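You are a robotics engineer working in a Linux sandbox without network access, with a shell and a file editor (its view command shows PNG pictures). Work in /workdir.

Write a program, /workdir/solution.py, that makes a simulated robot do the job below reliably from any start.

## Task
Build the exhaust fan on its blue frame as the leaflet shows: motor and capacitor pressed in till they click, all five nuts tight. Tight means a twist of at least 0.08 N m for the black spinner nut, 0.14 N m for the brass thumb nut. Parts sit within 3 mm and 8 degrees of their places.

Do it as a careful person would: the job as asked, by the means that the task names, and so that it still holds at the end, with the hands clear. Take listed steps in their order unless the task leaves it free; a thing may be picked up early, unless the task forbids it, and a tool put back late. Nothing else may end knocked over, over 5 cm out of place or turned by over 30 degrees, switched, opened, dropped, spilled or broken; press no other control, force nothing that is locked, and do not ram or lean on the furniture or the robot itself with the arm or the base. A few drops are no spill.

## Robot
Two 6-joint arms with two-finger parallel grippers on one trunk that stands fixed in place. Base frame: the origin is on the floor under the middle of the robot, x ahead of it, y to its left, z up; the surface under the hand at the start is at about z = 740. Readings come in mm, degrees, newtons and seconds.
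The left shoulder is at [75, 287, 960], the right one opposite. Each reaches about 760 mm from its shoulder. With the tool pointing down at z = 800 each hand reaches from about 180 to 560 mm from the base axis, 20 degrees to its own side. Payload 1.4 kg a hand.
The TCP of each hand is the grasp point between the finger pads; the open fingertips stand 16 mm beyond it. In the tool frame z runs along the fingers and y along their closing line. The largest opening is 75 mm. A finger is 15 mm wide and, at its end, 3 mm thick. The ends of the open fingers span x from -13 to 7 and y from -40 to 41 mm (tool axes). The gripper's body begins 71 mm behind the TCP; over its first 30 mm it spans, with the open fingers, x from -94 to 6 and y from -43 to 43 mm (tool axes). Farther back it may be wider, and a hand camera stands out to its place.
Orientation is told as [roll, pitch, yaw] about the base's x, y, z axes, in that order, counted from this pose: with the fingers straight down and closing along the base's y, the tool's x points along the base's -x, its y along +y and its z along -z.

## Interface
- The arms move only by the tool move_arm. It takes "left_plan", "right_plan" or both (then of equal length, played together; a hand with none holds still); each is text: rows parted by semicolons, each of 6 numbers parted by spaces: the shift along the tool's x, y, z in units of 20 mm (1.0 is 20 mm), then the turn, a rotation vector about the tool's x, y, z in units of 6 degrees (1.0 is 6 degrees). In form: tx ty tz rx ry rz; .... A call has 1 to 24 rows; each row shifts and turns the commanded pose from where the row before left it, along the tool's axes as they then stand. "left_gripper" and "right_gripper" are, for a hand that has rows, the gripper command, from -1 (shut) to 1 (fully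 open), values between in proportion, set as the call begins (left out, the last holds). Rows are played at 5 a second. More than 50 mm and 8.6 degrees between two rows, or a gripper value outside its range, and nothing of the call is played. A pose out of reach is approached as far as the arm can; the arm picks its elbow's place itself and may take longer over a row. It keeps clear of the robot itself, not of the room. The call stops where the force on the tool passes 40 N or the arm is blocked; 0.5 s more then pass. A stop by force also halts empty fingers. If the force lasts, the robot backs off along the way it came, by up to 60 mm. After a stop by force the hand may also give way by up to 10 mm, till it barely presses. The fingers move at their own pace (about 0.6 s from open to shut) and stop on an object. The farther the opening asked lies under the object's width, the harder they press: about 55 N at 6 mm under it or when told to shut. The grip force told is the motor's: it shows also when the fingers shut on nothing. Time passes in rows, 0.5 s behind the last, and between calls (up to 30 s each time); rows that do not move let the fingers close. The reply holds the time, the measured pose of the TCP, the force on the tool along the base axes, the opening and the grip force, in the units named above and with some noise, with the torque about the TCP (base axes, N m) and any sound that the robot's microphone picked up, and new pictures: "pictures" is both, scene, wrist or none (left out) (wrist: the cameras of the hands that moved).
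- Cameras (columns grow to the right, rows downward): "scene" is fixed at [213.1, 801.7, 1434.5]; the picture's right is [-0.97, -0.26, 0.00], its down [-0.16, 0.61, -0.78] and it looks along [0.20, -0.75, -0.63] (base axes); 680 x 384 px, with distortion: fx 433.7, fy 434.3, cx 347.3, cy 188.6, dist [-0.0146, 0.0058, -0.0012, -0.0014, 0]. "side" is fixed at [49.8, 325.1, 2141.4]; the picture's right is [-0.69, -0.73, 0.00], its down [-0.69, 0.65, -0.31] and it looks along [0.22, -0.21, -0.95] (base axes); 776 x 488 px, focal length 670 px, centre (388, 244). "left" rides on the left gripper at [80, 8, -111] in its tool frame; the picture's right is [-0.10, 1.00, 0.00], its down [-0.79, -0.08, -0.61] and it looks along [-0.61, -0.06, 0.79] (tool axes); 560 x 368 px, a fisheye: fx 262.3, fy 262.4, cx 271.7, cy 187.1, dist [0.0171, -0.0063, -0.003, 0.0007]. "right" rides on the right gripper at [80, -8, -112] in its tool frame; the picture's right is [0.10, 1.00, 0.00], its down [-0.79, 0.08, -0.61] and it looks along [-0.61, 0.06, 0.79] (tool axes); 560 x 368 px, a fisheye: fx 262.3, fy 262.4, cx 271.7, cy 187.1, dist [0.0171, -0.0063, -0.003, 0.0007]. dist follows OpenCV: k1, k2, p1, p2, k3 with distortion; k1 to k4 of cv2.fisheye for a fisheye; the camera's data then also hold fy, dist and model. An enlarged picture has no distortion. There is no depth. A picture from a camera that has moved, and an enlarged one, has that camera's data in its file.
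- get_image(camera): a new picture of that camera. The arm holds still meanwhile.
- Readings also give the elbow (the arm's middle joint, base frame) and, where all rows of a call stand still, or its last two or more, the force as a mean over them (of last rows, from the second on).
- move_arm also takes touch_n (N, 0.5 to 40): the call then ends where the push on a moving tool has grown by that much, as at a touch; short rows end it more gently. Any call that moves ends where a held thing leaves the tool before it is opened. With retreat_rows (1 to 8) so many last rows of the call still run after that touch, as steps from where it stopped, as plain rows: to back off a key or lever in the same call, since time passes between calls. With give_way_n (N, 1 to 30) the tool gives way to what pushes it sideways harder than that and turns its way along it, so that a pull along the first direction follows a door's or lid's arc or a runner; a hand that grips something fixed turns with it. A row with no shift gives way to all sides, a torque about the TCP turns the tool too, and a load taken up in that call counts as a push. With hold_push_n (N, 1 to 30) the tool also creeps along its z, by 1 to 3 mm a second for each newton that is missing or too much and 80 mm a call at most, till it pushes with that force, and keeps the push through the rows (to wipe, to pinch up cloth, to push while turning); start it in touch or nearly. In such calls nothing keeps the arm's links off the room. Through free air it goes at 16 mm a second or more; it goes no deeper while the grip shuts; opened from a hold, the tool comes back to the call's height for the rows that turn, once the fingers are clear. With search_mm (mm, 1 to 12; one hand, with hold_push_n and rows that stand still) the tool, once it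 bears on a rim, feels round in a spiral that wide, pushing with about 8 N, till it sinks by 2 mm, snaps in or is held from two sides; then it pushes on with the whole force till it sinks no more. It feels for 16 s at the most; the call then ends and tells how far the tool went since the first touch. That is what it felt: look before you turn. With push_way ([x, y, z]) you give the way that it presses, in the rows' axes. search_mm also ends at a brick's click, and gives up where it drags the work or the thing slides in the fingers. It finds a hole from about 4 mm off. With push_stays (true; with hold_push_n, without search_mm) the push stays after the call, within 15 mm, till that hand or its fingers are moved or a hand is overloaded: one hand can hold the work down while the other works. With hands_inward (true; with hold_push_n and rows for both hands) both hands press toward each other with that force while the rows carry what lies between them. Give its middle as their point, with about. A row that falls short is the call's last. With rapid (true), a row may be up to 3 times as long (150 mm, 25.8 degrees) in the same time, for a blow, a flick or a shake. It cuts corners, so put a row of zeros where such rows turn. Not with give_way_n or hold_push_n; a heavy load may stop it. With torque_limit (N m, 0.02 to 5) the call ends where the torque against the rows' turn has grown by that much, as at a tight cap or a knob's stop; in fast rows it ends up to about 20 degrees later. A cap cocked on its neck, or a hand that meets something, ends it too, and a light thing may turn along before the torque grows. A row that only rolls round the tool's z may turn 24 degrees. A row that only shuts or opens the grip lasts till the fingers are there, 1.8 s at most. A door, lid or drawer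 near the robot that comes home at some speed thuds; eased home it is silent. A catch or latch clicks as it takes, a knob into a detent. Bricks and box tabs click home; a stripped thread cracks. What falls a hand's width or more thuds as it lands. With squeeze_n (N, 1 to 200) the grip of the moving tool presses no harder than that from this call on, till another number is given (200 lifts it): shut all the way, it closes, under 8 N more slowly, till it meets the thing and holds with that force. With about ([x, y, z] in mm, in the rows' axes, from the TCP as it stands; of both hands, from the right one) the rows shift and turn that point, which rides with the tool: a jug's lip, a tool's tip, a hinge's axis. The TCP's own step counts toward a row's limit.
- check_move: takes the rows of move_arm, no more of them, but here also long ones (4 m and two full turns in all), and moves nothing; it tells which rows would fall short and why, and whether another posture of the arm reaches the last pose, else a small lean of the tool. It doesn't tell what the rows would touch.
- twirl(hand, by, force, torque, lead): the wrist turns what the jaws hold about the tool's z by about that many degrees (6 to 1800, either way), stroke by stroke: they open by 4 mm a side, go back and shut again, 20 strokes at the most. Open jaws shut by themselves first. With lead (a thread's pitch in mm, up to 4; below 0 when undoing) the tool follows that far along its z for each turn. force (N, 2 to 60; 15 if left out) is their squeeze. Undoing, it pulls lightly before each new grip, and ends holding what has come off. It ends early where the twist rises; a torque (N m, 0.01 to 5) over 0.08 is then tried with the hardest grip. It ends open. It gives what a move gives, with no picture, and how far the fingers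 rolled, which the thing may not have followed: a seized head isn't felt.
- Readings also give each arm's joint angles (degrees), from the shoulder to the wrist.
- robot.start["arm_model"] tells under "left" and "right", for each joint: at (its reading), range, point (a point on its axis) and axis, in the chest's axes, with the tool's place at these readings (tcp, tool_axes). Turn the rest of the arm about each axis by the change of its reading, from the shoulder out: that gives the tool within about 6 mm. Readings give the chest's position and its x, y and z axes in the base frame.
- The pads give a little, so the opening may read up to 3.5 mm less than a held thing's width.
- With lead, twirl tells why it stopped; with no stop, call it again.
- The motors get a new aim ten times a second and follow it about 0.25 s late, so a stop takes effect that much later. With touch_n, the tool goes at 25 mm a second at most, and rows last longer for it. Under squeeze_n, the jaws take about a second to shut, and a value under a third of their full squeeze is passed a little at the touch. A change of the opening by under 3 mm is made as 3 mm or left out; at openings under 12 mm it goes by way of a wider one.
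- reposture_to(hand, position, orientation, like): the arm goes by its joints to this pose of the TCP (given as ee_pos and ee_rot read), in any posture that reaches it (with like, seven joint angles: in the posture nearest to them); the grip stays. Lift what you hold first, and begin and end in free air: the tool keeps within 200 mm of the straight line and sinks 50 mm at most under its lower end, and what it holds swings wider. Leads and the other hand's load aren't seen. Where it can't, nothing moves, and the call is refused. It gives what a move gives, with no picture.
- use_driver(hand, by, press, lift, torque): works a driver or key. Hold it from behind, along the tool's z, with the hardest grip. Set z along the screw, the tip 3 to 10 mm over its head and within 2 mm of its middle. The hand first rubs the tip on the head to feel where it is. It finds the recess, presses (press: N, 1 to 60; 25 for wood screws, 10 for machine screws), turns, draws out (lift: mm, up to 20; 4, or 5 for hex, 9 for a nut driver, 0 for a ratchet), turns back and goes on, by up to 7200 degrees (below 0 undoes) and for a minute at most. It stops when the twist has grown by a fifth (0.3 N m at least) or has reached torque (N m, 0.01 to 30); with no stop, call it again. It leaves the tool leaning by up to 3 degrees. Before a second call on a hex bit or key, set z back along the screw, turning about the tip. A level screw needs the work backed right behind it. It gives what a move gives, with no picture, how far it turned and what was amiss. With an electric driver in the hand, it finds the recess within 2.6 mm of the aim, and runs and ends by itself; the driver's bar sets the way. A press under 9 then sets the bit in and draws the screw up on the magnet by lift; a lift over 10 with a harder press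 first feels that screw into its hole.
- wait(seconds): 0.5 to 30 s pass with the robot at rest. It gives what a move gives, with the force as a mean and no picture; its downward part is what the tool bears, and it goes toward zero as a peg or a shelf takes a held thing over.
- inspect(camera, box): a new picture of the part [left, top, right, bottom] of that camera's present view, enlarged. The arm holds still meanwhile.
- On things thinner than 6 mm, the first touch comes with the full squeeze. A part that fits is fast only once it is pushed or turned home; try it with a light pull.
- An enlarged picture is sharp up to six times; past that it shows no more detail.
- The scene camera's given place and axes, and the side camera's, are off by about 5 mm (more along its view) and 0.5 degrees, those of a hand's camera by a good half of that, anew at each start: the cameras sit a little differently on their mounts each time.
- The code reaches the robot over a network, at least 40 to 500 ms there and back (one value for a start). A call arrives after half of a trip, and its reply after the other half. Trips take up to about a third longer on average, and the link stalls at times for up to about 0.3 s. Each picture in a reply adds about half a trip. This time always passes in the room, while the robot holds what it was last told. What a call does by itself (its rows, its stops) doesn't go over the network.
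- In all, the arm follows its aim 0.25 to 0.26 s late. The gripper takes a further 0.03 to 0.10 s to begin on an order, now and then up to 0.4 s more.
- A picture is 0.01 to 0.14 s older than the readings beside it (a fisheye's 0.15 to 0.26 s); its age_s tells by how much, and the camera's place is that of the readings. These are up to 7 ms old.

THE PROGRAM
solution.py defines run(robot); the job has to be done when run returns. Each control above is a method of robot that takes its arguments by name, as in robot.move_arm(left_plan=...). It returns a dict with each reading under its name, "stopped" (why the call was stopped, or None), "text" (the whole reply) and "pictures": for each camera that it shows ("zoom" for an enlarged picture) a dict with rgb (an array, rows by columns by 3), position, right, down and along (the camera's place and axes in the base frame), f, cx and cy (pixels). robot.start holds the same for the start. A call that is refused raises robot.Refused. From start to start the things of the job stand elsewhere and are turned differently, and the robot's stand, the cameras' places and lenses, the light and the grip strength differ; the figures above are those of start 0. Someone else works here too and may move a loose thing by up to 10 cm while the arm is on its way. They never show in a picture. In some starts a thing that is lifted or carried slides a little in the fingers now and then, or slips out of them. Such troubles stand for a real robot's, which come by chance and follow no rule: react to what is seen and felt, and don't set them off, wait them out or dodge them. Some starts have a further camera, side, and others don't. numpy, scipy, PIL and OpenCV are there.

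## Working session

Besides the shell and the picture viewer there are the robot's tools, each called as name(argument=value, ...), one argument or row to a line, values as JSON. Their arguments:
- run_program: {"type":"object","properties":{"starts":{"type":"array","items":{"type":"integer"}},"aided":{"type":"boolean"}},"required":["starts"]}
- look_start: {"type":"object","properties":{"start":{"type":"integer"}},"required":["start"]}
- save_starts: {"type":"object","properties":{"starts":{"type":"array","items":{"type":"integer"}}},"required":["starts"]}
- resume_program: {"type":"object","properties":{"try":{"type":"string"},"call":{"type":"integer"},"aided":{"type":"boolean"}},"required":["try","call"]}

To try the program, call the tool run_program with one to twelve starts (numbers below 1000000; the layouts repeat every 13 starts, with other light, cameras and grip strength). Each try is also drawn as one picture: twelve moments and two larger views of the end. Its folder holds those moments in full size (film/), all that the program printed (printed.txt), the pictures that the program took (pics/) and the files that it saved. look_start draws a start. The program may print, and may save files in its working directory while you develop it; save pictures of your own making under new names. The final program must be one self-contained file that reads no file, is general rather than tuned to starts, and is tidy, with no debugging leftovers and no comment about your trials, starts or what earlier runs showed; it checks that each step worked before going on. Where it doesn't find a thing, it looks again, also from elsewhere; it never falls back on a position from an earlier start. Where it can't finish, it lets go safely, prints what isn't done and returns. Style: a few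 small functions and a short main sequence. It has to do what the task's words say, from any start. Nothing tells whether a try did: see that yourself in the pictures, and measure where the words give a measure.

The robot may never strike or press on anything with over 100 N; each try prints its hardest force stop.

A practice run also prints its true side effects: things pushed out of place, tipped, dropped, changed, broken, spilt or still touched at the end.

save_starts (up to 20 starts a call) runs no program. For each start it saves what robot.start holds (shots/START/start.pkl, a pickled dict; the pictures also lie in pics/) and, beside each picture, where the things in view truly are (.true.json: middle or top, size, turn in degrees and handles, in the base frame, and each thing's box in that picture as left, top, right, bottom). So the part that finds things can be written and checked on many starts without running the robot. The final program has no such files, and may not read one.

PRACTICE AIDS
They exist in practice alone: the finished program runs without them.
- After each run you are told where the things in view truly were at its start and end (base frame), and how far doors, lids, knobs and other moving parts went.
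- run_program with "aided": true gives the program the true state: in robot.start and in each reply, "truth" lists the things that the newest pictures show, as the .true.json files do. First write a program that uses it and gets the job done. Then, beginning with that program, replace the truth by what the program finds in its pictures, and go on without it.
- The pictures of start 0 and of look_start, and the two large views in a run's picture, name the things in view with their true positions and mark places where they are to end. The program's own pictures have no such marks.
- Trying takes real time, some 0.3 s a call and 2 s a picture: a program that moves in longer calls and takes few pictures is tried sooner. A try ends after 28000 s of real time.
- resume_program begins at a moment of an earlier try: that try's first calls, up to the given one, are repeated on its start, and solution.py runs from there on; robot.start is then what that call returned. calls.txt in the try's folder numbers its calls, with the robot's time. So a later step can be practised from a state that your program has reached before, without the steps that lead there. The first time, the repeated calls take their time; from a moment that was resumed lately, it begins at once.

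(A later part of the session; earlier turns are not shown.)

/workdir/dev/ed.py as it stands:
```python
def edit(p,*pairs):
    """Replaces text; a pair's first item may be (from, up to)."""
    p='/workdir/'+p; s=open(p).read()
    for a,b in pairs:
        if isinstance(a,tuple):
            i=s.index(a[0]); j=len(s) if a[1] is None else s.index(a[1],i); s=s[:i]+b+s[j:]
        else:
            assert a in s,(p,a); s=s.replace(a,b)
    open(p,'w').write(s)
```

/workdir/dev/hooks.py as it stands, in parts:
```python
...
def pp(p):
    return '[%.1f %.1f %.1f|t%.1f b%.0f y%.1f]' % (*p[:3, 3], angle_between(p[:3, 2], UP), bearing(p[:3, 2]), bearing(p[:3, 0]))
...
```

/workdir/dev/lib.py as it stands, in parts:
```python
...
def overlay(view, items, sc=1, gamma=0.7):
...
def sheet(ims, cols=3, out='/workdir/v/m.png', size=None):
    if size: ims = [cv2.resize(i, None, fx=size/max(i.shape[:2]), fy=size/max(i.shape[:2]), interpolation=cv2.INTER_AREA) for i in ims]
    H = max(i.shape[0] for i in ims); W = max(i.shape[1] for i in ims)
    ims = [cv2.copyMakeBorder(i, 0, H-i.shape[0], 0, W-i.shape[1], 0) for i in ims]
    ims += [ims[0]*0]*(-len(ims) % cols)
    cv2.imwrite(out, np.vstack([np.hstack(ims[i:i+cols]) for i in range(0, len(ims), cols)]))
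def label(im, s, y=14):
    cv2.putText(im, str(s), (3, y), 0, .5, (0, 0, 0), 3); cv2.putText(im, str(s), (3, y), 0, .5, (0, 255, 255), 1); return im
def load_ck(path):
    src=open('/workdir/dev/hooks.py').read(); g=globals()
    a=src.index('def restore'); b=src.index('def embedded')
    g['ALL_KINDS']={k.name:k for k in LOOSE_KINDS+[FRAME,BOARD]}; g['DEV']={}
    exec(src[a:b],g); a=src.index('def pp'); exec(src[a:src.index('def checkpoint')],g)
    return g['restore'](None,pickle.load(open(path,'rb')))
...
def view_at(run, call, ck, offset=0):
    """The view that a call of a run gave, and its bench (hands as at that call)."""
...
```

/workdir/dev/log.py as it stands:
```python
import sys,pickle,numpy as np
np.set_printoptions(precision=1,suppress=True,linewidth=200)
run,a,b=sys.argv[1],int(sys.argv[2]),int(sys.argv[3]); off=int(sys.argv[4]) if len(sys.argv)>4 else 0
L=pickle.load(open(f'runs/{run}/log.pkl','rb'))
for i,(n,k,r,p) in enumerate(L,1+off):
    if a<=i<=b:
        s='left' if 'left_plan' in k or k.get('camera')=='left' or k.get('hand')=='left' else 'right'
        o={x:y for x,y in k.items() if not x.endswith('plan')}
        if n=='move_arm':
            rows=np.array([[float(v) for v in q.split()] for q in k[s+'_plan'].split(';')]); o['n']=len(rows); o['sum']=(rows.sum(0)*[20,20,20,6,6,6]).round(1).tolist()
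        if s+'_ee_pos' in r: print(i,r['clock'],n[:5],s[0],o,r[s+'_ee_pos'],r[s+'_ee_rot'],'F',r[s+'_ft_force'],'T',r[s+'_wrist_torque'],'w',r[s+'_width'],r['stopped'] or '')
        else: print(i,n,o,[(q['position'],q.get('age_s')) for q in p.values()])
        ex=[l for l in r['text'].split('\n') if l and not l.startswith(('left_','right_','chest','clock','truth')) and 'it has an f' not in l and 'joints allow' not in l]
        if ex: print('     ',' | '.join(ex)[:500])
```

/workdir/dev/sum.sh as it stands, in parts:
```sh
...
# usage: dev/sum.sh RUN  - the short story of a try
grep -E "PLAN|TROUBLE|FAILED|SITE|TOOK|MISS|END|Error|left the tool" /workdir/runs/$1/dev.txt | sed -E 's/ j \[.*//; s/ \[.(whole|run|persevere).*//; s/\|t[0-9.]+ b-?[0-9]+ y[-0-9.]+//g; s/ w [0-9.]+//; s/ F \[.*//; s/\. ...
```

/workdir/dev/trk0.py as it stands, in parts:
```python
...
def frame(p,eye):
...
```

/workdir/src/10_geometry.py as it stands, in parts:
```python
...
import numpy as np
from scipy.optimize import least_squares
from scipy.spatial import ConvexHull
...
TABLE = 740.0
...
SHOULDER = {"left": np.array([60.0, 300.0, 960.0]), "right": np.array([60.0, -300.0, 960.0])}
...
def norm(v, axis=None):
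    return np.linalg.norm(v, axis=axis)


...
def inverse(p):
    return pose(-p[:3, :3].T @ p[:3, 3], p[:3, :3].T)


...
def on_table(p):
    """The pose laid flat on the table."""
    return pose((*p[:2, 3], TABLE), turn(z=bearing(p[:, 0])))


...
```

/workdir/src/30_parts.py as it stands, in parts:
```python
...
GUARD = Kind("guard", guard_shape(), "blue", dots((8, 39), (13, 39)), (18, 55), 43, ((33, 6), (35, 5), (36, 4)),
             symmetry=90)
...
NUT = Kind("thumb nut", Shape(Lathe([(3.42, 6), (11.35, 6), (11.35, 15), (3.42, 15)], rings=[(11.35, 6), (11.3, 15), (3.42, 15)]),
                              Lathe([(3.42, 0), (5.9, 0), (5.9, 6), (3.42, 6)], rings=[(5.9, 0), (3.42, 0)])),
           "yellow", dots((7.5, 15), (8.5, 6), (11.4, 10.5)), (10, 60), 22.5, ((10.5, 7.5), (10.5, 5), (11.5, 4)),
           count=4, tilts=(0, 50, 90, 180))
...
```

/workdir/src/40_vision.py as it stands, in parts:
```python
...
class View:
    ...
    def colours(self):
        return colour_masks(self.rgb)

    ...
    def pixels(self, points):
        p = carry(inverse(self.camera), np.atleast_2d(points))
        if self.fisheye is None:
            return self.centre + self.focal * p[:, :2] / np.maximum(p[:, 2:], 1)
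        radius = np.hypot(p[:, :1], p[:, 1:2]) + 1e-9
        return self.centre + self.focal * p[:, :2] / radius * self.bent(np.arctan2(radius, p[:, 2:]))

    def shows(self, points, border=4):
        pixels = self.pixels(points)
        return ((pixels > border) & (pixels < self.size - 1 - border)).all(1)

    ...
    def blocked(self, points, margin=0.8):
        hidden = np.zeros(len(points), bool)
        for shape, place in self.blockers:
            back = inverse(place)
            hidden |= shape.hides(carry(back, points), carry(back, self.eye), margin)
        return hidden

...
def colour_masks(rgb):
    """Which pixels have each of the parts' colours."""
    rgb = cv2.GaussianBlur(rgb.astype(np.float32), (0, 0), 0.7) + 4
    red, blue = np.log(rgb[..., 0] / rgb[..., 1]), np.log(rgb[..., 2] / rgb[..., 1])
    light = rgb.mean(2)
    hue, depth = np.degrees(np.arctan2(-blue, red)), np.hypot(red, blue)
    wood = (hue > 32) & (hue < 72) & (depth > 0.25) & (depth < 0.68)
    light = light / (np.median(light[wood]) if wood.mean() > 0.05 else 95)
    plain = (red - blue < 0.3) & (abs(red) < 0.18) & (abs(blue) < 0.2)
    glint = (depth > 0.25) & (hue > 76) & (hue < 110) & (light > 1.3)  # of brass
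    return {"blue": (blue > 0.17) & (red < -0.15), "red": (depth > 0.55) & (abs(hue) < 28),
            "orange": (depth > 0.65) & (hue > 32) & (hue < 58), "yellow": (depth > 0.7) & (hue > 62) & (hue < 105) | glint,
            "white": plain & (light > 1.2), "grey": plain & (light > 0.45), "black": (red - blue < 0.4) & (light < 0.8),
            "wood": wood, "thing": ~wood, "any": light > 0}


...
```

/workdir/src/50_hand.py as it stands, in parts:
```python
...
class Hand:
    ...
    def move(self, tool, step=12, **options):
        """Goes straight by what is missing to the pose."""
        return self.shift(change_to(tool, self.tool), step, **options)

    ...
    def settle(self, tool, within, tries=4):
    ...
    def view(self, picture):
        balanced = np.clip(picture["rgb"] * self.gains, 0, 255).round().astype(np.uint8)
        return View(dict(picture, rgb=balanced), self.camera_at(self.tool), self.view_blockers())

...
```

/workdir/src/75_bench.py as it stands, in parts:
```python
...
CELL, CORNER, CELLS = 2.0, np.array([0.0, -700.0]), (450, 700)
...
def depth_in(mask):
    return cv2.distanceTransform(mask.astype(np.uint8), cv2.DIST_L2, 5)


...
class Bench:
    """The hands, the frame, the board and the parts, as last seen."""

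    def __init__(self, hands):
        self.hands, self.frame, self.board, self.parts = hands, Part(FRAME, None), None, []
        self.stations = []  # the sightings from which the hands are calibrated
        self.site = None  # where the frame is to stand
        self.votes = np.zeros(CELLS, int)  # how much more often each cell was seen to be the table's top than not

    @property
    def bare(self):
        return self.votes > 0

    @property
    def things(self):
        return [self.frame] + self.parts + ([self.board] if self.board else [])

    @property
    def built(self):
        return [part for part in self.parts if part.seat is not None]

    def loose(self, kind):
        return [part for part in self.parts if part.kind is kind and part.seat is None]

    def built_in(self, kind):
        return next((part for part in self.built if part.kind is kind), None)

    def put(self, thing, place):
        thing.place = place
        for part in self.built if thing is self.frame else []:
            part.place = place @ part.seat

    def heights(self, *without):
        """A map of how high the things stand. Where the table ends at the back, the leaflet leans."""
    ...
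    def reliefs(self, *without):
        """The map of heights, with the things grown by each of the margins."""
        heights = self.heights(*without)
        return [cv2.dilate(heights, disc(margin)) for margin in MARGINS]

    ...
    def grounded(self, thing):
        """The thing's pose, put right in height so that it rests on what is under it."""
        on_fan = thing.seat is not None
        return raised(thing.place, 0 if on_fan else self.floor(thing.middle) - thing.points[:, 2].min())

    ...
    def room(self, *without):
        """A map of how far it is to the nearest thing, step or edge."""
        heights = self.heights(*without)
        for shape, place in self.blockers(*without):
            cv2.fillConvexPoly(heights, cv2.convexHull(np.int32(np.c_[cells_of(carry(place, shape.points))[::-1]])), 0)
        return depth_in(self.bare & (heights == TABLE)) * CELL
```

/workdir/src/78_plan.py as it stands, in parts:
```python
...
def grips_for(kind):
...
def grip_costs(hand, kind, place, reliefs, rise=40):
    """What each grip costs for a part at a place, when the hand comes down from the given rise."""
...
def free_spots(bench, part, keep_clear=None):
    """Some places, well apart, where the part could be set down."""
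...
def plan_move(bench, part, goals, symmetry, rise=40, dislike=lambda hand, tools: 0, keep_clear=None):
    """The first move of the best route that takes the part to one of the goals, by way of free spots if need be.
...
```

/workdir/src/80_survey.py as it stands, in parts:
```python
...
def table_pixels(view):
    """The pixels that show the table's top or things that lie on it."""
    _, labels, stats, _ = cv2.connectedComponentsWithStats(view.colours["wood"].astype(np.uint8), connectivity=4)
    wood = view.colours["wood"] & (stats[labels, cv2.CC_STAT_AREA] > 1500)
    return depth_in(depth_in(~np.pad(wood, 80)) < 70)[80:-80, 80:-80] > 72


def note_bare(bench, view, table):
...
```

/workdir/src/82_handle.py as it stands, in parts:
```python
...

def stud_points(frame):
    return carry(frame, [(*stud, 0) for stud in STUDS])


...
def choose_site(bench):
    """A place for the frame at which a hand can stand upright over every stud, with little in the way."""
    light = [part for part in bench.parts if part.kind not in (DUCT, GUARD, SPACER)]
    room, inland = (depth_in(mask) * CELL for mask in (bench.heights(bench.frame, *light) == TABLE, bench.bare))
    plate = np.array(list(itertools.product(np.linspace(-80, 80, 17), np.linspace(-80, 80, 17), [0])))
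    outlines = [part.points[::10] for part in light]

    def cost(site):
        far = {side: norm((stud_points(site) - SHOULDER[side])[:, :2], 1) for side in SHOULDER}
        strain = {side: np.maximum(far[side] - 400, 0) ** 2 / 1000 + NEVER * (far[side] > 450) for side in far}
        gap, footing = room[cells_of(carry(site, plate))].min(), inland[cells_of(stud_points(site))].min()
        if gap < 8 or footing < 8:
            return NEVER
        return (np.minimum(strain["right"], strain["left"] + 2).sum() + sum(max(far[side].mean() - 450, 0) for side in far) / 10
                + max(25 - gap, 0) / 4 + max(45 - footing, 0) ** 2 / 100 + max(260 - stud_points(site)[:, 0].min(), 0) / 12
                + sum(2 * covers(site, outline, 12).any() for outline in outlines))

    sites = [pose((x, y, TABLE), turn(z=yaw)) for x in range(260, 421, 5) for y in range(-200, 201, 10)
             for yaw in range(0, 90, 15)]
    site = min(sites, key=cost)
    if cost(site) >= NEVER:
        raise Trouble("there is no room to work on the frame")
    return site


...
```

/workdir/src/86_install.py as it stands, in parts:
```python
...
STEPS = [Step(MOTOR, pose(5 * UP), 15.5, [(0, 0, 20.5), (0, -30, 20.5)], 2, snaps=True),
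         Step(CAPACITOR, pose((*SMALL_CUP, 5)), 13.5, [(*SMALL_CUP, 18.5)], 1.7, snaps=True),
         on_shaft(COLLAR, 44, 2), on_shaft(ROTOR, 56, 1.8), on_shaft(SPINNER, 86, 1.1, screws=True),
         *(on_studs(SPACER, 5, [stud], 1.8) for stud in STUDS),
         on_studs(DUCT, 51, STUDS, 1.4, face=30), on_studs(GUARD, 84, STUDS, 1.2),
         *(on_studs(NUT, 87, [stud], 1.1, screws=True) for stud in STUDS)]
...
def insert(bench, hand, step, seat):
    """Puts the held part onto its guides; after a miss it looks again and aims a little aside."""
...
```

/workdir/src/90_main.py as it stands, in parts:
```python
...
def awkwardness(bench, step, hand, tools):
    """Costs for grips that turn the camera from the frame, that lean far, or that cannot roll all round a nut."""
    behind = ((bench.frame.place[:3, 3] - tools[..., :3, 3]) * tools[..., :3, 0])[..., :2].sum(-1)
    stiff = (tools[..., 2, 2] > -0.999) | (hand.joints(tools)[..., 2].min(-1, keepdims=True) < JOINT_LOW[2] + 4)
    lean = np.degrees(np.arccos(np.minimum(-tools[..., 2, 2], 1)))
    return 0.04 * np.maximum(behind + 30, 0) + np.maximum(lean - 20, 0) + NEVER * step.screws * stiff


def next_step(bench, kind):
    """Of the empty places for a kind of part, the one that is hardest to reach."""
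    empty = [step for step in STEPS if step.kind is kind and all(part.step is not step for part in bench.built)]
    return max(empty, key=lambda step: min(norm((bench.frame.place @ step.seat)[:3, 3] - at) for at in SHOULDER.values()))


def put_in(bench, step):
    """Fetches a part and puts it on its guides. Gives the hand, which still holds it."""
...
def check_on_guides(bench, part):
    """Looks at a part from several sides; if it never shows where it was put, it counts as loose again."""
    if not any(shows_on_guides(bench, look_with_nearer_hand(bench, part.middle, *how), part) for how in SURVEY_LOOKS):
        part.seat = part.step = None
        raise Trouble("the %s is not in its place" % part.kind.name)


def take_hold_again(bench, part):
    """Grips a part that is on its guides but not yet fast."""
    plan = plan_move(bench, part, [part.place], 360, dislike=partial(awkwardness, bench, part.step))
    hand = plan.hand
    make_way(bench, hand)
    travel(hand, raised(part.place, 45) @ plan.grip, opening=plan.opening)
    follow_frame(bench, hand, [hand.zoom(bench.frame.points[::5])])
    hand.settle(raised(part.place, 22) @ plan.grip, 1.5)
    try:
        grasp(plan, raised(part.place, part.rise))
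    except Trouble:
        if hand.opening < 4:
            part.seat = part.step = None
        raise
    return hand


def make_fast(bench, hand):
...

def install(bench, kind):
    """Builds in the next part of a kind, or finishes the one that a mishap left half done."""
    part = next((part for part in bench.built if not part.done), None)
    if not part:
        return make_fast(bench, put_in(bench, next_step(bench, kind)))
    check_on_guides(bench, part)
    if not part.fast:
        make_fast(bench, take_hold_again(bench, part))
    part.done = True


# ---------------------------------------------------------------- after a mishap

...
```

```bash
cd /workdir && python3 dev/log.py 047_start5219 1245 1262 0 | cut -c1-230; python3 -c "
import cv2,sys,glob,pickle
sys.path.insert(0,'dev')
from lib import *
L=pickle.load(open('runs/047_start5219/log.pkl','rb'))
for i in range(1248,1262): print(i+1,L[i][2].get('heard'),end='; ')
a='runs/047_start5219/'
fs=[a+'o1248_load.jpg',a+'o1258_thumb.jpg',a+'o1263_frame0.jpg']
sheet([label(cv2.resize(cv2.imread(n),(480,480)),n[14:]) for n in fs],3)"
```

```text
1245 2150.2 move_ r {'n': 24, 'sum': [146.3, 188.1, -124.8, -6.7, -0.5, 120.6]} [258.4, -97.7, 911.5] [2.3, 2.9, -41.6] F [5.5, 3.0, 1.1] T [-0.11, 0.01, 0.03] w 21.4 
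1246 2152.4 move_ r {'n': 8, 'sum': [-0.4, -14.4, 112.6, -0.0, 0.6, 6.7]} [247.5, -94.4, 799.9] [2.1, 3.8, -49.0] F [-0.5, -0.6, 3.0] T [-0.07, 0.01, 0.04] w 21.4 
1247 2153.5 wait r {'seconds': 0.5} [248.2, -93.9, 799.5] [2.5, 3.8, -49.0] F [-1.0, -0.2, 2.4] T [-0.09, 0.03, 0.01] w 21.4 
1248 inspect {'camera': 'right', 'box': [226, 129, 306, 209]} [(array([190.7, -47.5, 916. ]), 0.256)]
1249 2154.8 move_ r {'n': 2, 'sum': [0.7, -2.9, 16.4, 0.1, 0.2, 1.4]} [243.8, -95.8, 783.1] [1.8, 3.9, -49.9] F [-0.7, 0.3, 2.2] T [-0.05, 0.0, 0.03] w 21.4 
1250 2155.6 move_ r {'n': 1, 'sum': [0.7, 0.3, 7.5, -0.2, 0.2, 0.9]} [244.8, -94.4, 775.6] [1.9, 4.3, -50.9] F [-0.1, -0.6, 2.4] T [-0.11, 0.01, 0.05] w 21.4 
1251 2156.4 move_ r {'n': 1, 'sum': [0.4, -0.5, 3.3, -0.2, 0.0, 0.4]} [244.1, -93.4, 772.0] [2.3, 4.4, -51.3] F [-0.6, -1.0, 2.0] T [-0.12, -0.01, 0.05] w 21.4 
1252 2157.2 move_ r {'n': 1, 'sum': [0.2, -0.5, 1.3, 0.1, -0.0, 0.2]} [243.9, -93.1, 770.9] [2.4, 4.4, -51.4] F [0.9, -0.7, 3.1] T [-0.09, 0.0, 0.05] w 21.4 
1253 2158.8 move_ r {'n': 5, 'sum': [-0.9, -0.4, 10.2, -0.0, 0.0, -0.0]} [244.5, -92.5, 762.6] [2.5, 4.8, -51.8] F [3.5, -1.6, 11.2] T [-0.3, 0.0, 0.03] w 21.4 
1254 2159.7 move_ r {'n': 1, 'sum': [-2.9, 4.7, 0.1, 0.3, -0.3, -2.8]} [245.2, -92.5, 762.0] [1.4, 4.9, -50.2] F [-2.4, -3.6, 12.3] T [-0.2, -0.09, -0.1] w 21.4 
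1255 2160.8 move_ r {'right_gripper': -0.10547396528704944, 'n': 1, 'sum': [0.0, 0.0, 0.0, 0.0, 0.0, 0.0]} [248.3, -90.3, 760.5] [2.3, 4.9, -49.8] F [-3.3, -1.6, 2.7] T [-0.03, 0.05, -0.06] w 33.4 
      heard: thud
1256 2162.4 move_ r {'n': 5, 'sum': [3.3, 0.7, -40.3, -0.0, 0.0, 0.0]} [248.7, -88.7, 799.4] [2.6, 4.8, -49.4] F [2.0, 1.4, -4.1] T [0.09, 0.0, 0.02] w 33.4 
      heard: thud
1257 2163.5 wait r {'seconds': 0.5} [248.3, -89.0, 799.5] [2.5, 4.8, -49.4] F [2.7, -0.3, -3.5] T [0.11, -0.03, 0.0] w 33.4 
1258 inspect {'camera': 'right', 'box': [216, 105, 296, 185]} [(array([192.2, -43.7, 917.4]), 0.233)]
1259 2165.2 wait r {'seconds': 0.5} [248.4, -88.9, 799.5] [2.6, 4.8, -49.4] F [2.1, 0.3, -3.8] T [0.07, 0.03, 0.0] w 33.4 
1260 2169.4 move_ r {'n': 18, 'sum': [-221.3, -231.6, -206.5, 3.1, -6.9, -15.3]} [283.4, -425.3, 992.8] [0.2, -3.0, -35.0] F [-0.3, 0.9, -2.8] T [0.02, -0.1, -0.04] w 33.4 
1261 2173.2 move_ l {'left_gripper': 1.0, 'n': 15, 'sum': [-57.8, -366.4, 43.2, -1.1, 0.1, 75.4]} [312.7, 94.1, 947.9] [-0.5, 1.4, -34.1] F [-5.1, 4.7, -2.3] T [0.01, 0.08, -0.02] w 74.5 
1262 2174.3 wait r {'seconds': 0.5} [283.0, -425.7, 993.1] [0.2, -3.0, -34.9] F [2.0, -1.3, -0.8] T [-0.01, -0.06, -0.07] w 33.4 
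1249 None; 1250 None; 1251 None; 1252 None; 1253 None; 1254 None; 1255 thud; 1256 thud; 1257 None; 1258 None; 1259 None; 1260 None; 1261 None; 1262 None; 
```

View /workdir/v/m.png

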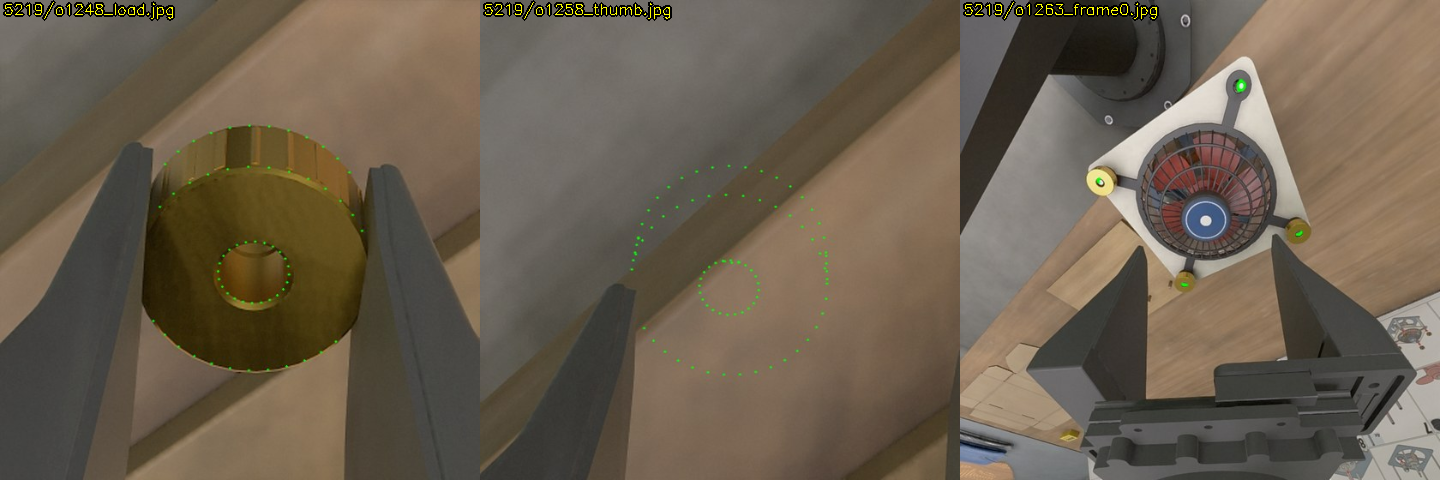

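```bash
cd /workdir && cat > dev/t35.py <<'E'
import sys; sys.path.insert(0,'/workdir/dev')
from lib import *
import lib, glob
ims=[]
for run in sys.argv[1:]:
    f=sorted(glob.glob('/workdir/runs/%s/ck_*.pkl'%run),key=lambda f:int(f.split('_j')[-1][:-4]))[-1]
    b=load_ck(f); v=b.votes[40:420,80:620]
    im=np.zeros(v.shape+(3,),np.uint8); im[...,1]=np.clip(v*25+80,0,255)*(v>0); im[...,2]=np.clip(-v*25+80,0,255)*(v<0)
    for x in range(100,800,100): im[int(x/2)-40,::4]=255
    ims.append(label(np.ascontiguousarray(im[::-1,::-1]),run))
    print(run,[ (y,int(CELL*np.argmax(b.bare[:,int((y+700)/2)]))) for y in range(-400,401,100)])
sheet(ims,3)
E
python3 dev/t35.py 047_start5219 047_start3995 047_start1301 047_start10555 046_start2004 046_start4009; ls runs/047_start5219/film | head -3; ls shots/6/pics; python3 -c "
import json;d=json.load(open('shots/6/pics/000_scene.true.json'));print([t['name'] for t in (d if isinstance(d,list) else d['things'])])"
```

```text
047_start5219 [(-400, 240), (-300, 238), (-200, 236), (-100, 170), (0, 242), (100, 252), (200, 170), (300, 250), (400, 228)]
047_start3995 [(-400, 248), (-300, 248), (-200, 248), (-100, 246), (0, 244), (100, 240), (200, 232), (300, 240), (400, 0)]
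047_start1301 [(-400, 188), (-300, 196), (-200, 198), (-100, 198), (0, 200), (100, 200), (200, 198), (300, 200), (400, 220)]
047_start10555 [(-400, 264), (-300, 260), (-200, 260), (-100, 258), (0, 246), (100, 256), (200, 252), (300, 252), (400, 0)]
046_start2004 [(-400, 290), (-300, 300), (-200, 298), (-100, 298), (0, 294), (100, 298), (200, 300), (300, 288), (400, 0)]
046_start4009 [(-400, 236), (-300, 246), (-200, 246), (-100, 242), (0, 242), (100, 242), (200, 240), (300, 242), (400, 240)]
00_0s.png
01_77s.png
02_140s.png
000_left.json
000_left.png
000_left.true.json
000_right.json
000_right.png
000_right.true.json
000_scene.json
000_scene.png
000_scene.true.json
000_side.json
000_side.png
000_side.true.json
['blue exhaust fan frame', 'yellow shaft collar', 'small red rotor', 'cream duct ring', 'small black guard', 'long spacer', 'long spacer', 'long spacer', 'long spacer', 'small grey motor', 'small round capacitor', 'black spinner nut', 'brass thumb nut', 'brass thumb nut', 'brass thumb nut', 'brass thumb nut']
```

View /workdir/v/m.png

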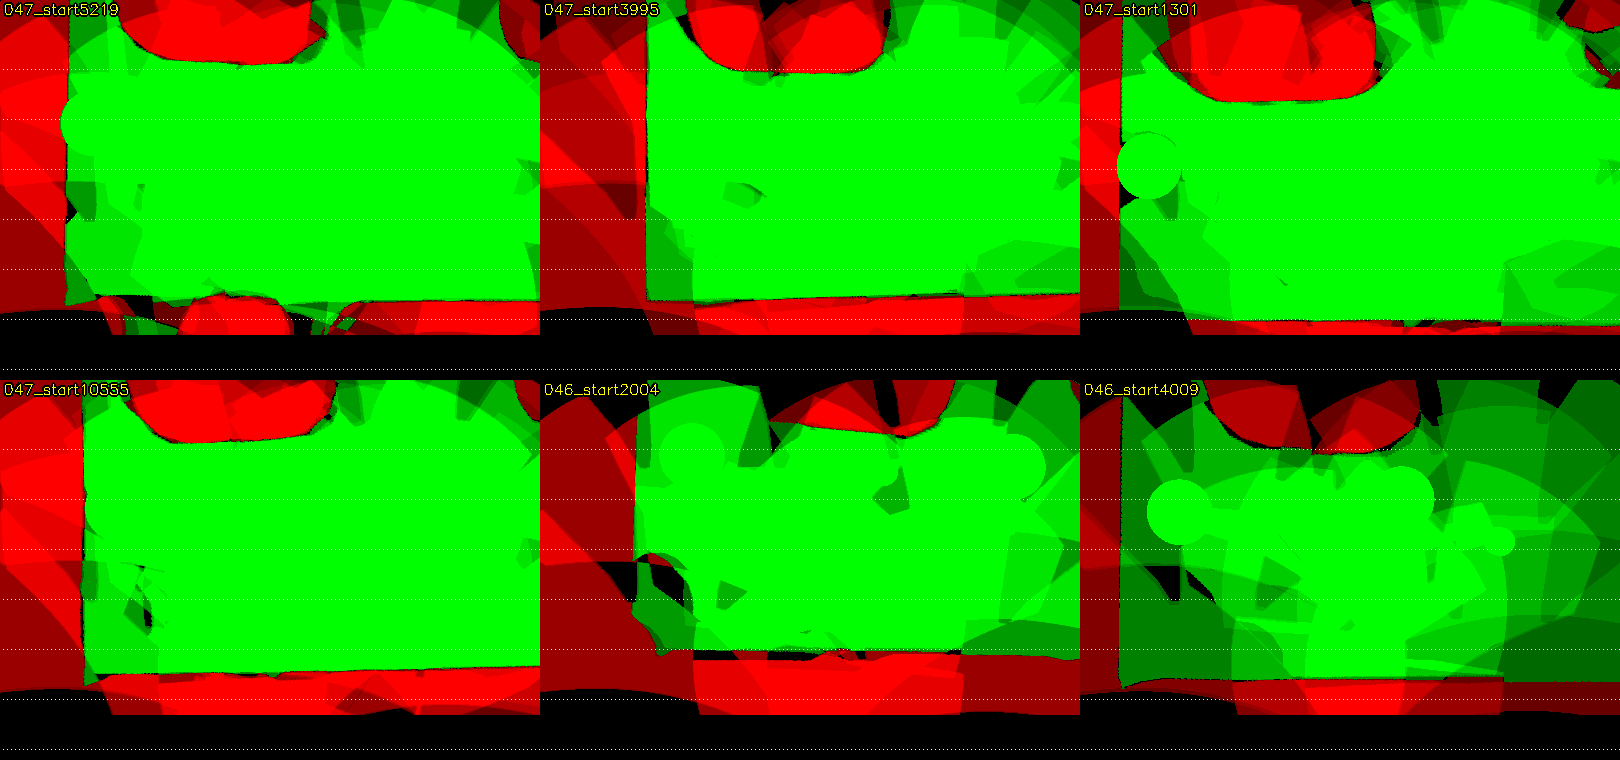

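```bash
cd /workdir && cat > dev/t36.py <<'E'
import sys; sys.path.insert(0,'/workdir/dev')
from lib import *
import lib, glob
run='047_start5219'
L=pickle.load(open('/workdir/runs/%s/log.pkl'%run,'rb')); ck=os.path.basename(glob.glob('/workdir/runs/%s/ck_*_j5.pkl'%run)[0])
ims=[]
for n,(name,k,r,p) in enumerate(L[:500],1):
    if name=='get_image':
        v,b,h=view_at(run,n,ck); t=table_pixels(v); pt=np.array([[215,-106,TABLE]])
        if v.shows(pt)[0] and norm(pt-v.eye)<520:
            c,r_=v.pixels(pt)[0].round().astype(int); print(n,t[r_,c],v.blocked(pt,3)[0],end='; ')
            if t[r_,c] and len(ims)<3:
                im=overlay(v,[]); cs,_=cv2.findContours(t.astype(np.uint8),cv2.RETR_LIST,cv2.CHAIN_APPROX_NONE); cv2.drawContours(im,cs,-1,(0,255,0),1); cv2.circle(im,(int(c),int(r_)),4,(0,0,255),-1); ims.append(label(im,n))
sheet(ims,3)
E
python3 dev/t36.py
```

```text
5 False False; 46 False False; 67 True False; 71 True False; 79 False False; 104 True False; 107 True False; 186 False False; 227 False False; 245 False False; 249 True False; 258 False False; 281 True False; 285 True False; 424 False False; 444 True False; 448 True False; 458 False False; 480 True False; 484 True False; 
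```

View /workdir/v/m.png

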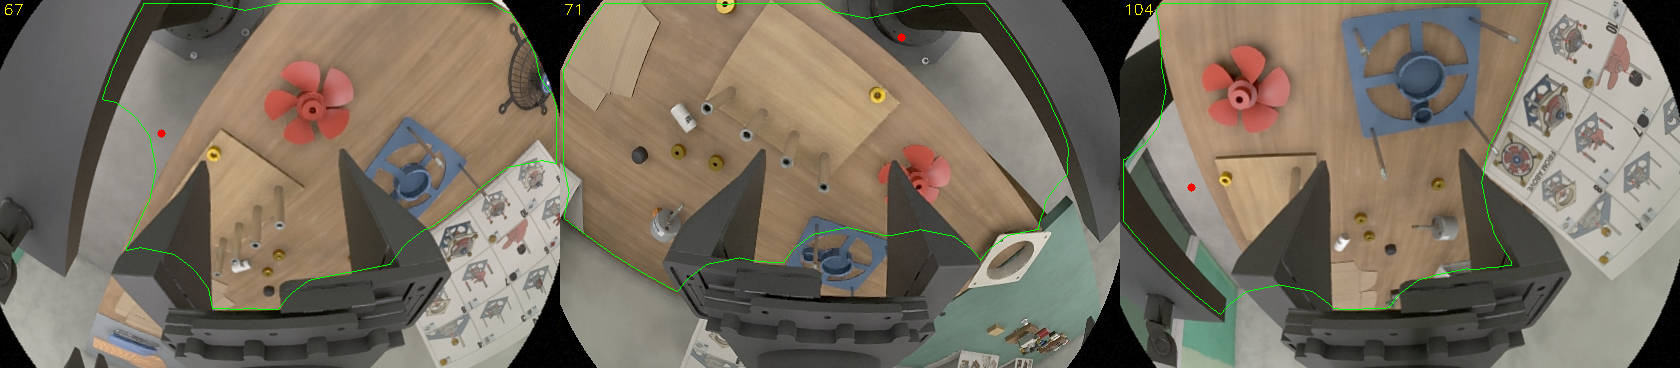

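```bash
cd /workdir && cat > dev/t37.py <<'E'
import sys; sys.path.insert(0,'/workdir/dev')
from lib import *
import lib, glob
b=load_ck(glob.glob('/workdir/runs/047_start3995/ck_*_j16.pkl')[0]); kind=NUT; pp=lib.pp
print(pp(b.frame.place),pp(b.board.place))
for step in STEPS[-4:]:
    g=b.frame.place@step.seat; R=b.reliefs()
    print('seat',g[:3,3].round(),[(grip_costs(h,kind,g,R,step.entry+20)+awkwardness(b,step,h,g@grips_for(kind).tools)).min().round(1) for h in b.hands],[norm((g[:3,3]-s)[:2]).round() for s in SHOULDER.values()])
step=next_step(b,kind)
for part in b.loose(kind):
    R=b.reliefs(part); print(pp(part.place),[grip_costs(h,kind,b.grounded(part),R).min().round(1) for h in b.hands])
    try: p=plan_move(b,part,[b.frame.place@step.seat],kind.symmetry,rise=step.entry+20,dislike=partial(awkwardness,b,step)); print('  ',p.hand.side,p.final,pp(p.goal))
    except Trouble as t: print('  ',t)
print([s.round() for s in free_spots(b,part)])
E
python3 dev/t37.py; grep -E "frame share|JOB" runs/047_start3995/dev.txt | sed -n '/JOB 9/,/JOB 11/p' | cut -c1-130; sed -n '/JOB 9 /,/JOB 10/p' runs/047_start3995/dev.txt | grep sweep | cut -c1-110
```

```text
[354.7 -25.5 740.6|t0.5 b71 y-110.9] [367.9 -254.6 740.0|t0.0 b0 y1.6]
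seat [317.  60. 827.] [np.float64(0.7), np.float64(1.9)] [np.float64(351.0), np.float64(442.0)]
seat [440.  13. 827.] [np.float64(1000001.3), np.float64(1000002.6)] [np.float64(476.0), np.float64(493.0)]
seat [270. -63. 828.] [np.float64(0.8), np.float64(0.7)] [np.float64(419.0), np.float64(316.0)]
seat [ 393. -110.  828.] [np.float64(1000003.8), np.float64(0.8)] [np.float64(528.0), np.float64(383.0)]
[560.9 -273.3 740.0|t0.1 b155 y-0.0] [np.float64(1000000.0), np.float64(0.6)]
   no grip takes the thumb nut to its place
[497.9 -344.7 740.0|t0.2 b108 y-0.0] [np.float64(1000000.0), np.float64(0.0)]
   no grip takes the thumb nut to its place
[275.2 -156.1 751.7|t91.6 b-179 y21.6] [np.float64(13.6), np.float64(10.0)]
   no grip takes the thumb nut to its place
[445.2 -275.2 745.4|t52.6 b3 y12.2] [np.float64(1000000.5), np.float64(8.8)]
   no grip takes the thumb nut to its place
[array([ 270., -240.,  740.]), array([ 278., -116.,  740.]), array([288., 124., 740.]), array([286., 240., 740.]), array([ 492., -240.,  740.]), array([ 464., -108.,  740.]), array([436.,  84., 740.]), array([400., 240., 740.]), array([504.,   0., 740.]), array([500., 120., 740.]), array([500., 240., 740.])]
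1053.6 #655 JOB 9 spinner nut
1130.6 #709   frame share 0.76 moved [ 0.9 -2.7  0.1 -0.1  0.1 -0.1] [347.3 -28.3 740.7|t0.1 b92 y-89.6] []
1135.8 #714   frame share 0.79 moved [-0.4 -0.6 -0.3 -0.1  0.1 -0. ] [346.9 -28.9 740.4|t0.2 b61 y-89.6] []
1256.9 #754   frame share 0.82 moved [  7.5   4.6  -0.6   0.2   0.2 -21.4] [354.5 -24.3 739.8|t0.4 b-13 y-111.1] []
1256.9 #754 JOB 10 spacer
1289.9 #776   frame share 0.80 moved [ 3.6  1.9  1.   0.3 -0.2  0.3] [358.1 -22.5 740.8|t0.4 b-64 y-110.8] []
1295.1 #781   frame share 0.79 moved [ 1.  -0.4 -0.1  0.2 -0.2 -0.6] [359.1 -22.9 740.7|t0.5 b-90 y-111.4] []
1308.3 #788   frame share 0.86 moved [-1.6  1.1 -0.2 -0.  -0.1  0.3] [357.4 -21.8 740.6|t0.5 b-95 y-111.0] []
1308.3 #788 JOB 11 spacer
1141.0 #716     sweep 91->110 v16 [-0.2 -1.2 -0.1] Tz 0.04 w 24.8  
1150.8 #719     sweep -110->110 v16 [-0.4  4.4 -0.3] Tz 0.06 w 24.7  
1159.1 #721     sweep -109->109 v16 [-0.7  7.9  0.1] Tz 0.06 w 24.9  
1168.7 #724     sweep -109->109 v16 [ 1.2  8.3 -0.7] Tz 0.05 w 24.9  
1178.4 #727     sweep -109->109 v16 [-2.1  4.2 -0.6] Tz 0.08 w 24.9  
1187.8 #729     sweep -109->109 v16 [ 0.3  7.3 -0.5] Tz 0.04 w 24.7  
1198.0 #732     sweep -109->109 v16 [-1.1  6.9 -0.6] Tz 0.07 w 24.8  
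1206.2 #734     sweep -109->109 v16 [ 1.7 11.2  1.2] Tz 0.07 w 25.0  
1216.6 #737     sweep -109->108 v16 [-1.3  7.3  0.6] Tz 0.09 w 24.9  
1231.3 #741     sweep -109->109 v7 [-2.3  7.2  0.4] Tz 0.06 w 25.0  
1246.0 #745     sweep -109->76 v7 [ 2.5  7.  -1.1] Tz -0.26 w 24.8 STOP 
1252.5 #749     sweep -110->-110 v2 [3.  0.9 2.7] Tz 0.36 w 24.8  
```

```bash
cd /workdir && python3 - <<'E'
import sys
sys.path.insert(0,'/workdir/dev')
from ed import edit
edit('src/80_survey.py',
("""    _, labels, stats, _ = cv2.connectedComponentsWithStats(view.colours["wood"].astype(np.uint8), connectivity=4)
    wood = view.colours["wood"] & (stats[labels, cv2.CC_STAT_AREA] > 1500)
""","""    wood = view.colours["wood"] & ~view.colours["dark"]
    _, labels, stats, _ = cv2.connectedComponentsWithStats(wood.astype(np.uint8), connectivity=4)
    wood &= stats[labels, cv2.CC_STAT_AREA] > 1500
"""))
edit('src/40_vision.py',("""            "wood": wood, "thing": ~wood, "any": light > 0}""","""            "wood": wood, "thing": ~wood, "dark": light < 0.45, "any": light > 0}"""))
edit('src/75_bench.py',
("""    @property
    def things(self):""","""    @property
    def inland(self):
        \"\"\"A map of how far it is to the table's edge. Its edges are straight, so what juts out from them doesn't count.\"\"\"
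        return depth_in(cv2.morphologyEx(self.bare.astype(np.uint8), cv2.MORPH_OPEN, np.ones((61, 101)))) * CELL

    @property
    def things(self):"""),
("return depth_in(self.bare & (heights == TABLE)) * CELL","return depth_in((self.inland > 15) & (heights == TABLE)) * CELL"))
edit('src/82_handle.py',
("""    room, inland = (depth_in(mask) * CELL for mask in (bench.heights(bench.frame, *light) == TABLE, bench.bare))
""","""    room, inland = depth_in(bench.heights(bench.frame, *light) == TABLE) * CELL, bench.inland
"""),
("""NEVER * (far[side] > 450) for side in far}""","""NEVER * (far[side] > UPRIGHT_REACH) for side in far}"""),
("""def stud_points(frame):""","""UPRIGHT_REACH = 450  # how far from its shoulder a hand can stand upright on a nut and roll all round


def stud_points(frame):"""))
edit('src/90_main.py',
("""def next_step(bench, kind):""","""def stretch(frame, step):
    \"\"\"How far the place of a step is from the nearer shoulder.\"\"\"
    return min(norm((frame @ step.seat)[:2, 3] - shoulder[:2]) for shoulder in SHOULDER.values())


def next_step(bench, kind):"""),
("""key=lambda step: min(norm((bench.frame.place @ step.seat)[:3, 3] - at) for at in SHOULDER.values()))""","""key=partial(stretch, bench.frame.place))"""),
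("""def take_hold_again(bench, part):
    \"\"\"Grips a part that is on its guides but not yet fast.\"\"\"
    plan = plan_move(bench, part, [part.place], 360,""","""def take_hold_again(bench, part, goal):
    \"\"\"Grips a part that is on its guides.\"\"\"
    plan = plan_move(bench, part, [goal], 360,"""),
(("""def install(bench, kind):""","""# ---------------------------------------------------------------- after a mishap"""),
'''def lead_back(bench):
    """Slides the fan back to its site by the guard's hub."""
    guard = bench.built_in(GUARD)
    hand = take_hold_again(bench, guard, bench.site @ guard.seat)
    goal = bench.site @ inverse(on_table(bench.frame.place)) @ hand.tool
    hand.move(goal, 2.5)
    hand.settle(goal, 2.5, 3)
    bench.put(bench.frame, on_table(hand.tool @ guard.held @ inverse(guard.seat)))
    make_fast(bench, hand)


def install(bench, kind):
    """Builds in the next part of a kind, or finishes the one that a mishap left half done."""
    part = next((part for part in bench.built if not part.done), None)
    if part:
        check_on_guides(bench, part)
        if not part.fast:
            make_fast(bench, take_hold_again(bench, part, part.place))
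        part.done = True
        return
    step = next_step(bench, kind)
    if kind is NUT and stretch(bench.frame.place, step) > max(UPRIGHT_REACH - 5, stretch(bench.site, step) + 6):
        lead_back(bench)  # tightening a nut has turned it
    make_fast(bench, put_in(bench, step))


'''))
E
sed -n '/^def lead_back/,/^def free_hand/p' src/90_main.py | tail -22
cat > dev/t38.py <<'E'
import sys; sys.path.insert(0,'/workdir/dev')
from lib import *
import lib, glob
ims=[]
for run in sys.argv[1:]:
    L=pickle.load(open('/workdir/runs/%s/log.pkl'%run,'rb')); f=glob.glob('/workdir/runs/%s/ck_*_j2.pkl'%run)[0]; ck=os.path.basename(f); last=int(ck.split('_')[1]); first=int(os.path.basename(glob.glob('/workdir/runs/%s/ck_*_j1.pkl'%run)[0]).split('_')[1])
    B=load_ck(f); old=B.votes.copy(); B.votes[:]=0
    for n,(name,k,r,p) in enumerate(L[:last],1):
        if name=='get_image' and n>first:
            v,b,h=view_at(run,n,ck); note_bare(B,v,table_pixels(v))
    im=np.zeros(CELLS+(3,),np.uint8); im[...,0]=(old>0)*150; im[...,2]=B.bare*150; im[...,1]=(B.inland>15)*150
    ims.append(label(np.ascontiguousarray(im[40:420,80:620][::-1,::-1]),run))
sheet(ims,3)
E
python3 dev/t38.py 047_start5219 047_start3995 047_start1301 047_start9357 046_start2004 046_start1001
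```

```text
def install(bench, kind):
    """Builds in the next part of a kind, or finishes the one that a mishap left half done."""
    part = next((part for part in bench.built if not part.done), None)
    if part:
        check_on_guides(bench, part)
        if not part.fast:
            make_fast(bench, take_hold_again(bench, part, part.place))
        part.done = True
        return
    step = next_step(bench, kind)
    if kind is NUT and stretch(bench.frame.place, step) > max(UPRIGHT_REACH - 5, stretch(bench.site, step) + 6):
        lead_back(bench)  # tightening a nut has turned it
    make_fast(bench, put_in(bench, step))


# ---------------------------------------------------------------- after a mishap

MISHAPS = (Trouble, ValueError, IndexError, ArithmeticError, cv2.error)  # a picture that shows too little can break a fit


def free_hand(bench, hand):
```

View /workdir/v/m.png

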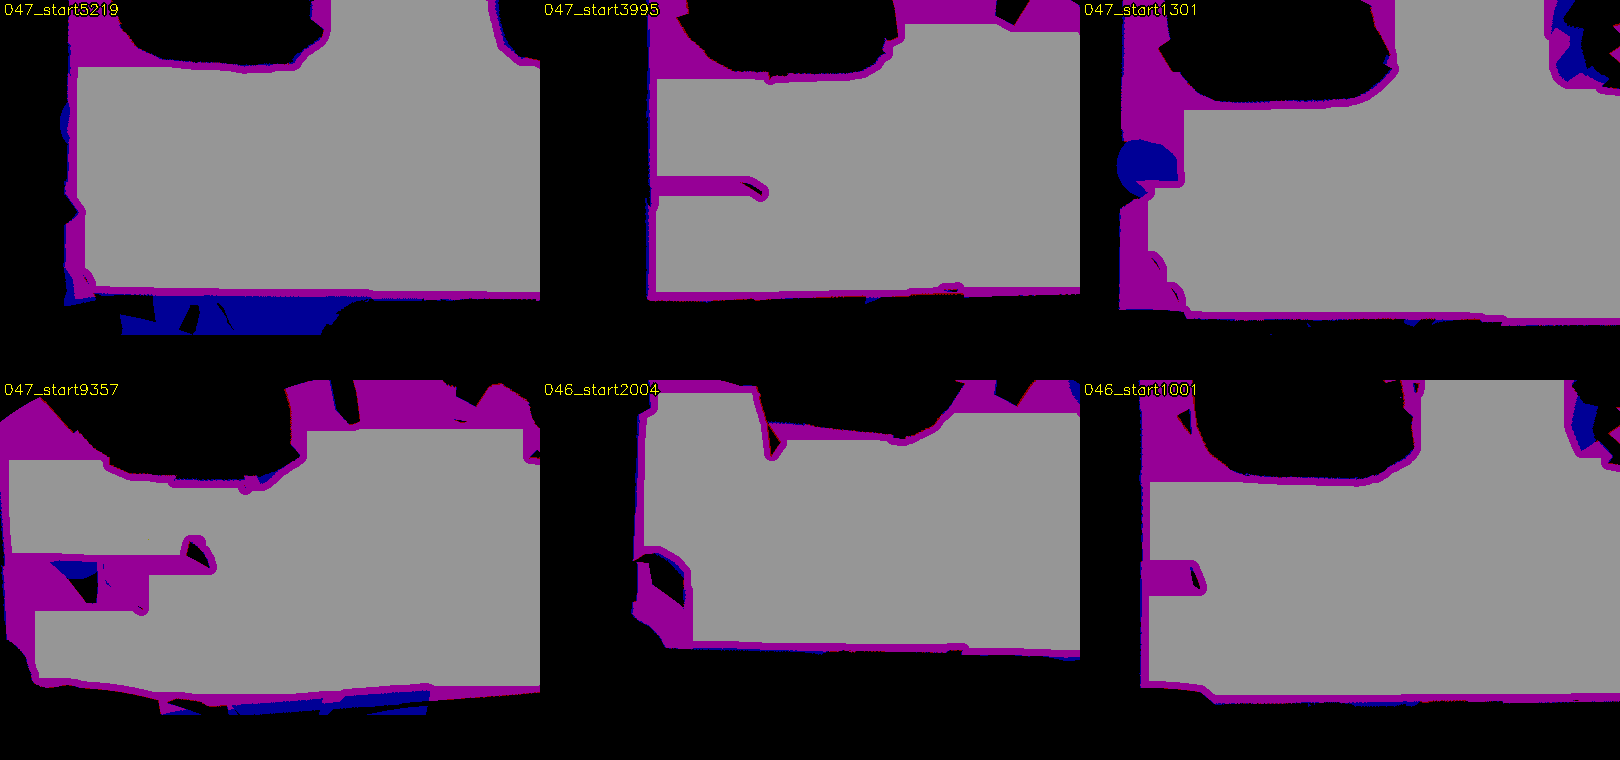

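```bash
cd /workdir && python3 - <<'E'
import sys
sys.path.insert(0,'/workdir/dev')
from ed import edit
edit('src/75_bench.py',("cv2.morphologyEx(self.bare.astype(np.uint8), cv2.MORPH_OPEN, np.ones((61, 101)))","cv2.morphologyEx(np.uint8(binary_fill_holes(self.bare)), cv2.MORPH_OPEN, np.ones((61, 101)))"))
edit('src/10_geometry.py',("from scipy.optimize","from scipy.ndimage import binary_fill_holes\nfrom scipy.optimize"))
E
sed -n '/JOB 6 /,/JOB 7/p' runs/047_start8030/dev.txt | grep -E "PLAN|RAN IN|LOWER|load share|TROUBLE|PRESS" | sed -E 's/ \[.(whole|run|persevere).*//; s/ +/ /g; s/strain.*//' | awk '/RAN IN/{sub(/.*rel/,"");printf "   in%s", $0; next} /LOWER/{print " ->",$3,$4,$6,$7,$8,$9; next} /load share/{if(n++%4)next} {print}' | cut -c1-200
```

```text
 510.2 #298 PLAN capacitor right via [528.8 -100.9 750.1|t89.9 b69 y23.5] -> [536.0 -127.3 750.1|t89.9 b120 y74.3] w 20.3 lean 15 -> 15 j [ 26. 69. 46. 53. 12. -44.] [ 23. 65. 53. 63. 17. -98.]
 550.7 #322 load share 0.63 held [26.76 -0.28 -0.17] [ 0.18 105. -0.48] width 18.7
 562.5 #332 PLAN capacitor left via [533.7 -128.9 749.6|t90.9 b120 y-53.7] -> [452.0 32.0 740.0|t0.0 b0 y-110.0] w 20.3 lean 46 -> 45 j [-36. 61. 73. 4. -17. 18.] [-14. 64. 73. 50. -46. -81.]
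 585.8 #339 TROUBLE the capacitor is not where it was
 663.6 #383 PLAN capacitor right via [531.3 -223.9 750.2|t90.0 b130 y76.4] -> [404.0 -326.0 740.0|t0.0 b0 y50.0] w 20.3 lean 35 -> 55 j [ 30. 52. 96. 24. -32. -104.] [-24. 26. 137. -6. 54. -64.]
 711.1 #413 PLAN capacitor right final [405.7 -327.4 737.8|t0.1 b104 y50.0] -> [368.8 93.8 745.4|t0.1 b-104 y-109.8] w 20.3 lean 15 -> 15 j [ -4. 30. 115. 31. -13. 75.] [ 52. 59. 58. 56. 16. -69.]
   in [-0.2 -1.2 9.6] [-0.1 -0.1 0. ] F [0.3 2.2 4.6]  -> LOWER MISS [-0.2 -1.2 9.6] [-0.1
 759.2 #445 load share 0.77 held [ 8.86 0.07 38.88] [ -17.14 7.75 -129.51] width 18.5
   in [0.8 0.8 9.9] [-0.1 -0.2 -0.1] F [0.2 0.7 3.5]  -> LOWER MISS [0.8 0.8 9.9] [-0.1
   in [-0.8 0.5 12.8] [0.1 0.2 0.2] F [3.8 6.3 8. ]  -> LOWER MISS [-0.8 0.5 12.8] [0.1
   in [-1.5 1.4 13.2] [ 0.1 0.3 -0. ] F [5.4 5.1 8.2]  -> LOWER MISS [-1.5 1.4 13.2] [
   in [0.9 0.3 9.9] [ 0. 0.4 -0.1] F [3.1 4.3 3.9]  -> LOWER MISS [0.9 0.3 9.9] [
 795.2 #469 load share 0.76 held [ 8.83 0.08 38.94] [ -17.14 7.74 -129.5 ] width 18.5
   in [ 0.4 -0.1 10.8] [ 0. -0. 0.1] F [0.2 0.9 3.5]  -> LOWER MISS [ 0.4 -0.1 10.8]
   in [ 1. -0.1 10.4] [-0.1 -0.3 0. ] F [ 0.3 -0.3 3.6]  -> LOWER MISS [ 1. -0.1 10.4]
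   in [ 0.6 -0.4 10. ] [-0.2 -0. 0. ] F [1.9 2.7 3.8]  -> LOWER MISS [ 0.6 -0.4 10.
   in [ 0.6 0.9 10. ] [-0. -0.2 -0. ] F [0. 0.6 3.8]  -> LOWER MISS [ 0.6 0.9 10.
 831.4 #493 load share 0.75 held [ 8.84 0.07 38.92] [ -17.13 7.73 -129.5 ] width 18.5
   in [ 1.4 -0.8 10.8] [-0.5 -0.1 0.1] F [-0.7 0.1 4. ]  -> LOWER MISS [ 1.4 -0.8 10.8]
   in [-2. -0.1 13.1] [-0.2 0.2 -0.1] F [ 4.8 4.7 10.3]  -> LOWER MISS [-2. -0.1 13.1] [-0.2
   in [-0.8 1.5 12.6] [ 0.1 0.2 -0.1] F [2.1 2.6 6.4]  -> LOWER MISS [-0.8 1.5 12.6] [
 855.3 #507 TROUBLE the capacitor does not go in
 956.5 #565 PLAN capacitor right final [410.5 -332.2 740.1|t0.7 b65 y0.1] -> [368.9 93.9 745.4|t0.2 b-111 y50.2] w 20.3 lean 14 -> 15 j [ -5. 30. 113. 32. 16. -76.] [ 52. 59. 58. 55. 16. -69.]
 985.0 #585 load share 0.72 held [ 7.78 0.03 39.16] [ 9.07 13.21 69.24] width 18.5
   in [-0.1 -0.7 9. ] [-0.1 -0.1 -0.1] F [3.3 4.3 2.5]  -> LOWER in [-0.6 -0.8 5.4] [-0.1
1001.0 #597 PRESSED True rel [-0.9 -0.5 -3.2] [-0.1 -0.1 -0.1] F [-0.3 -1.1 19.4] 
```

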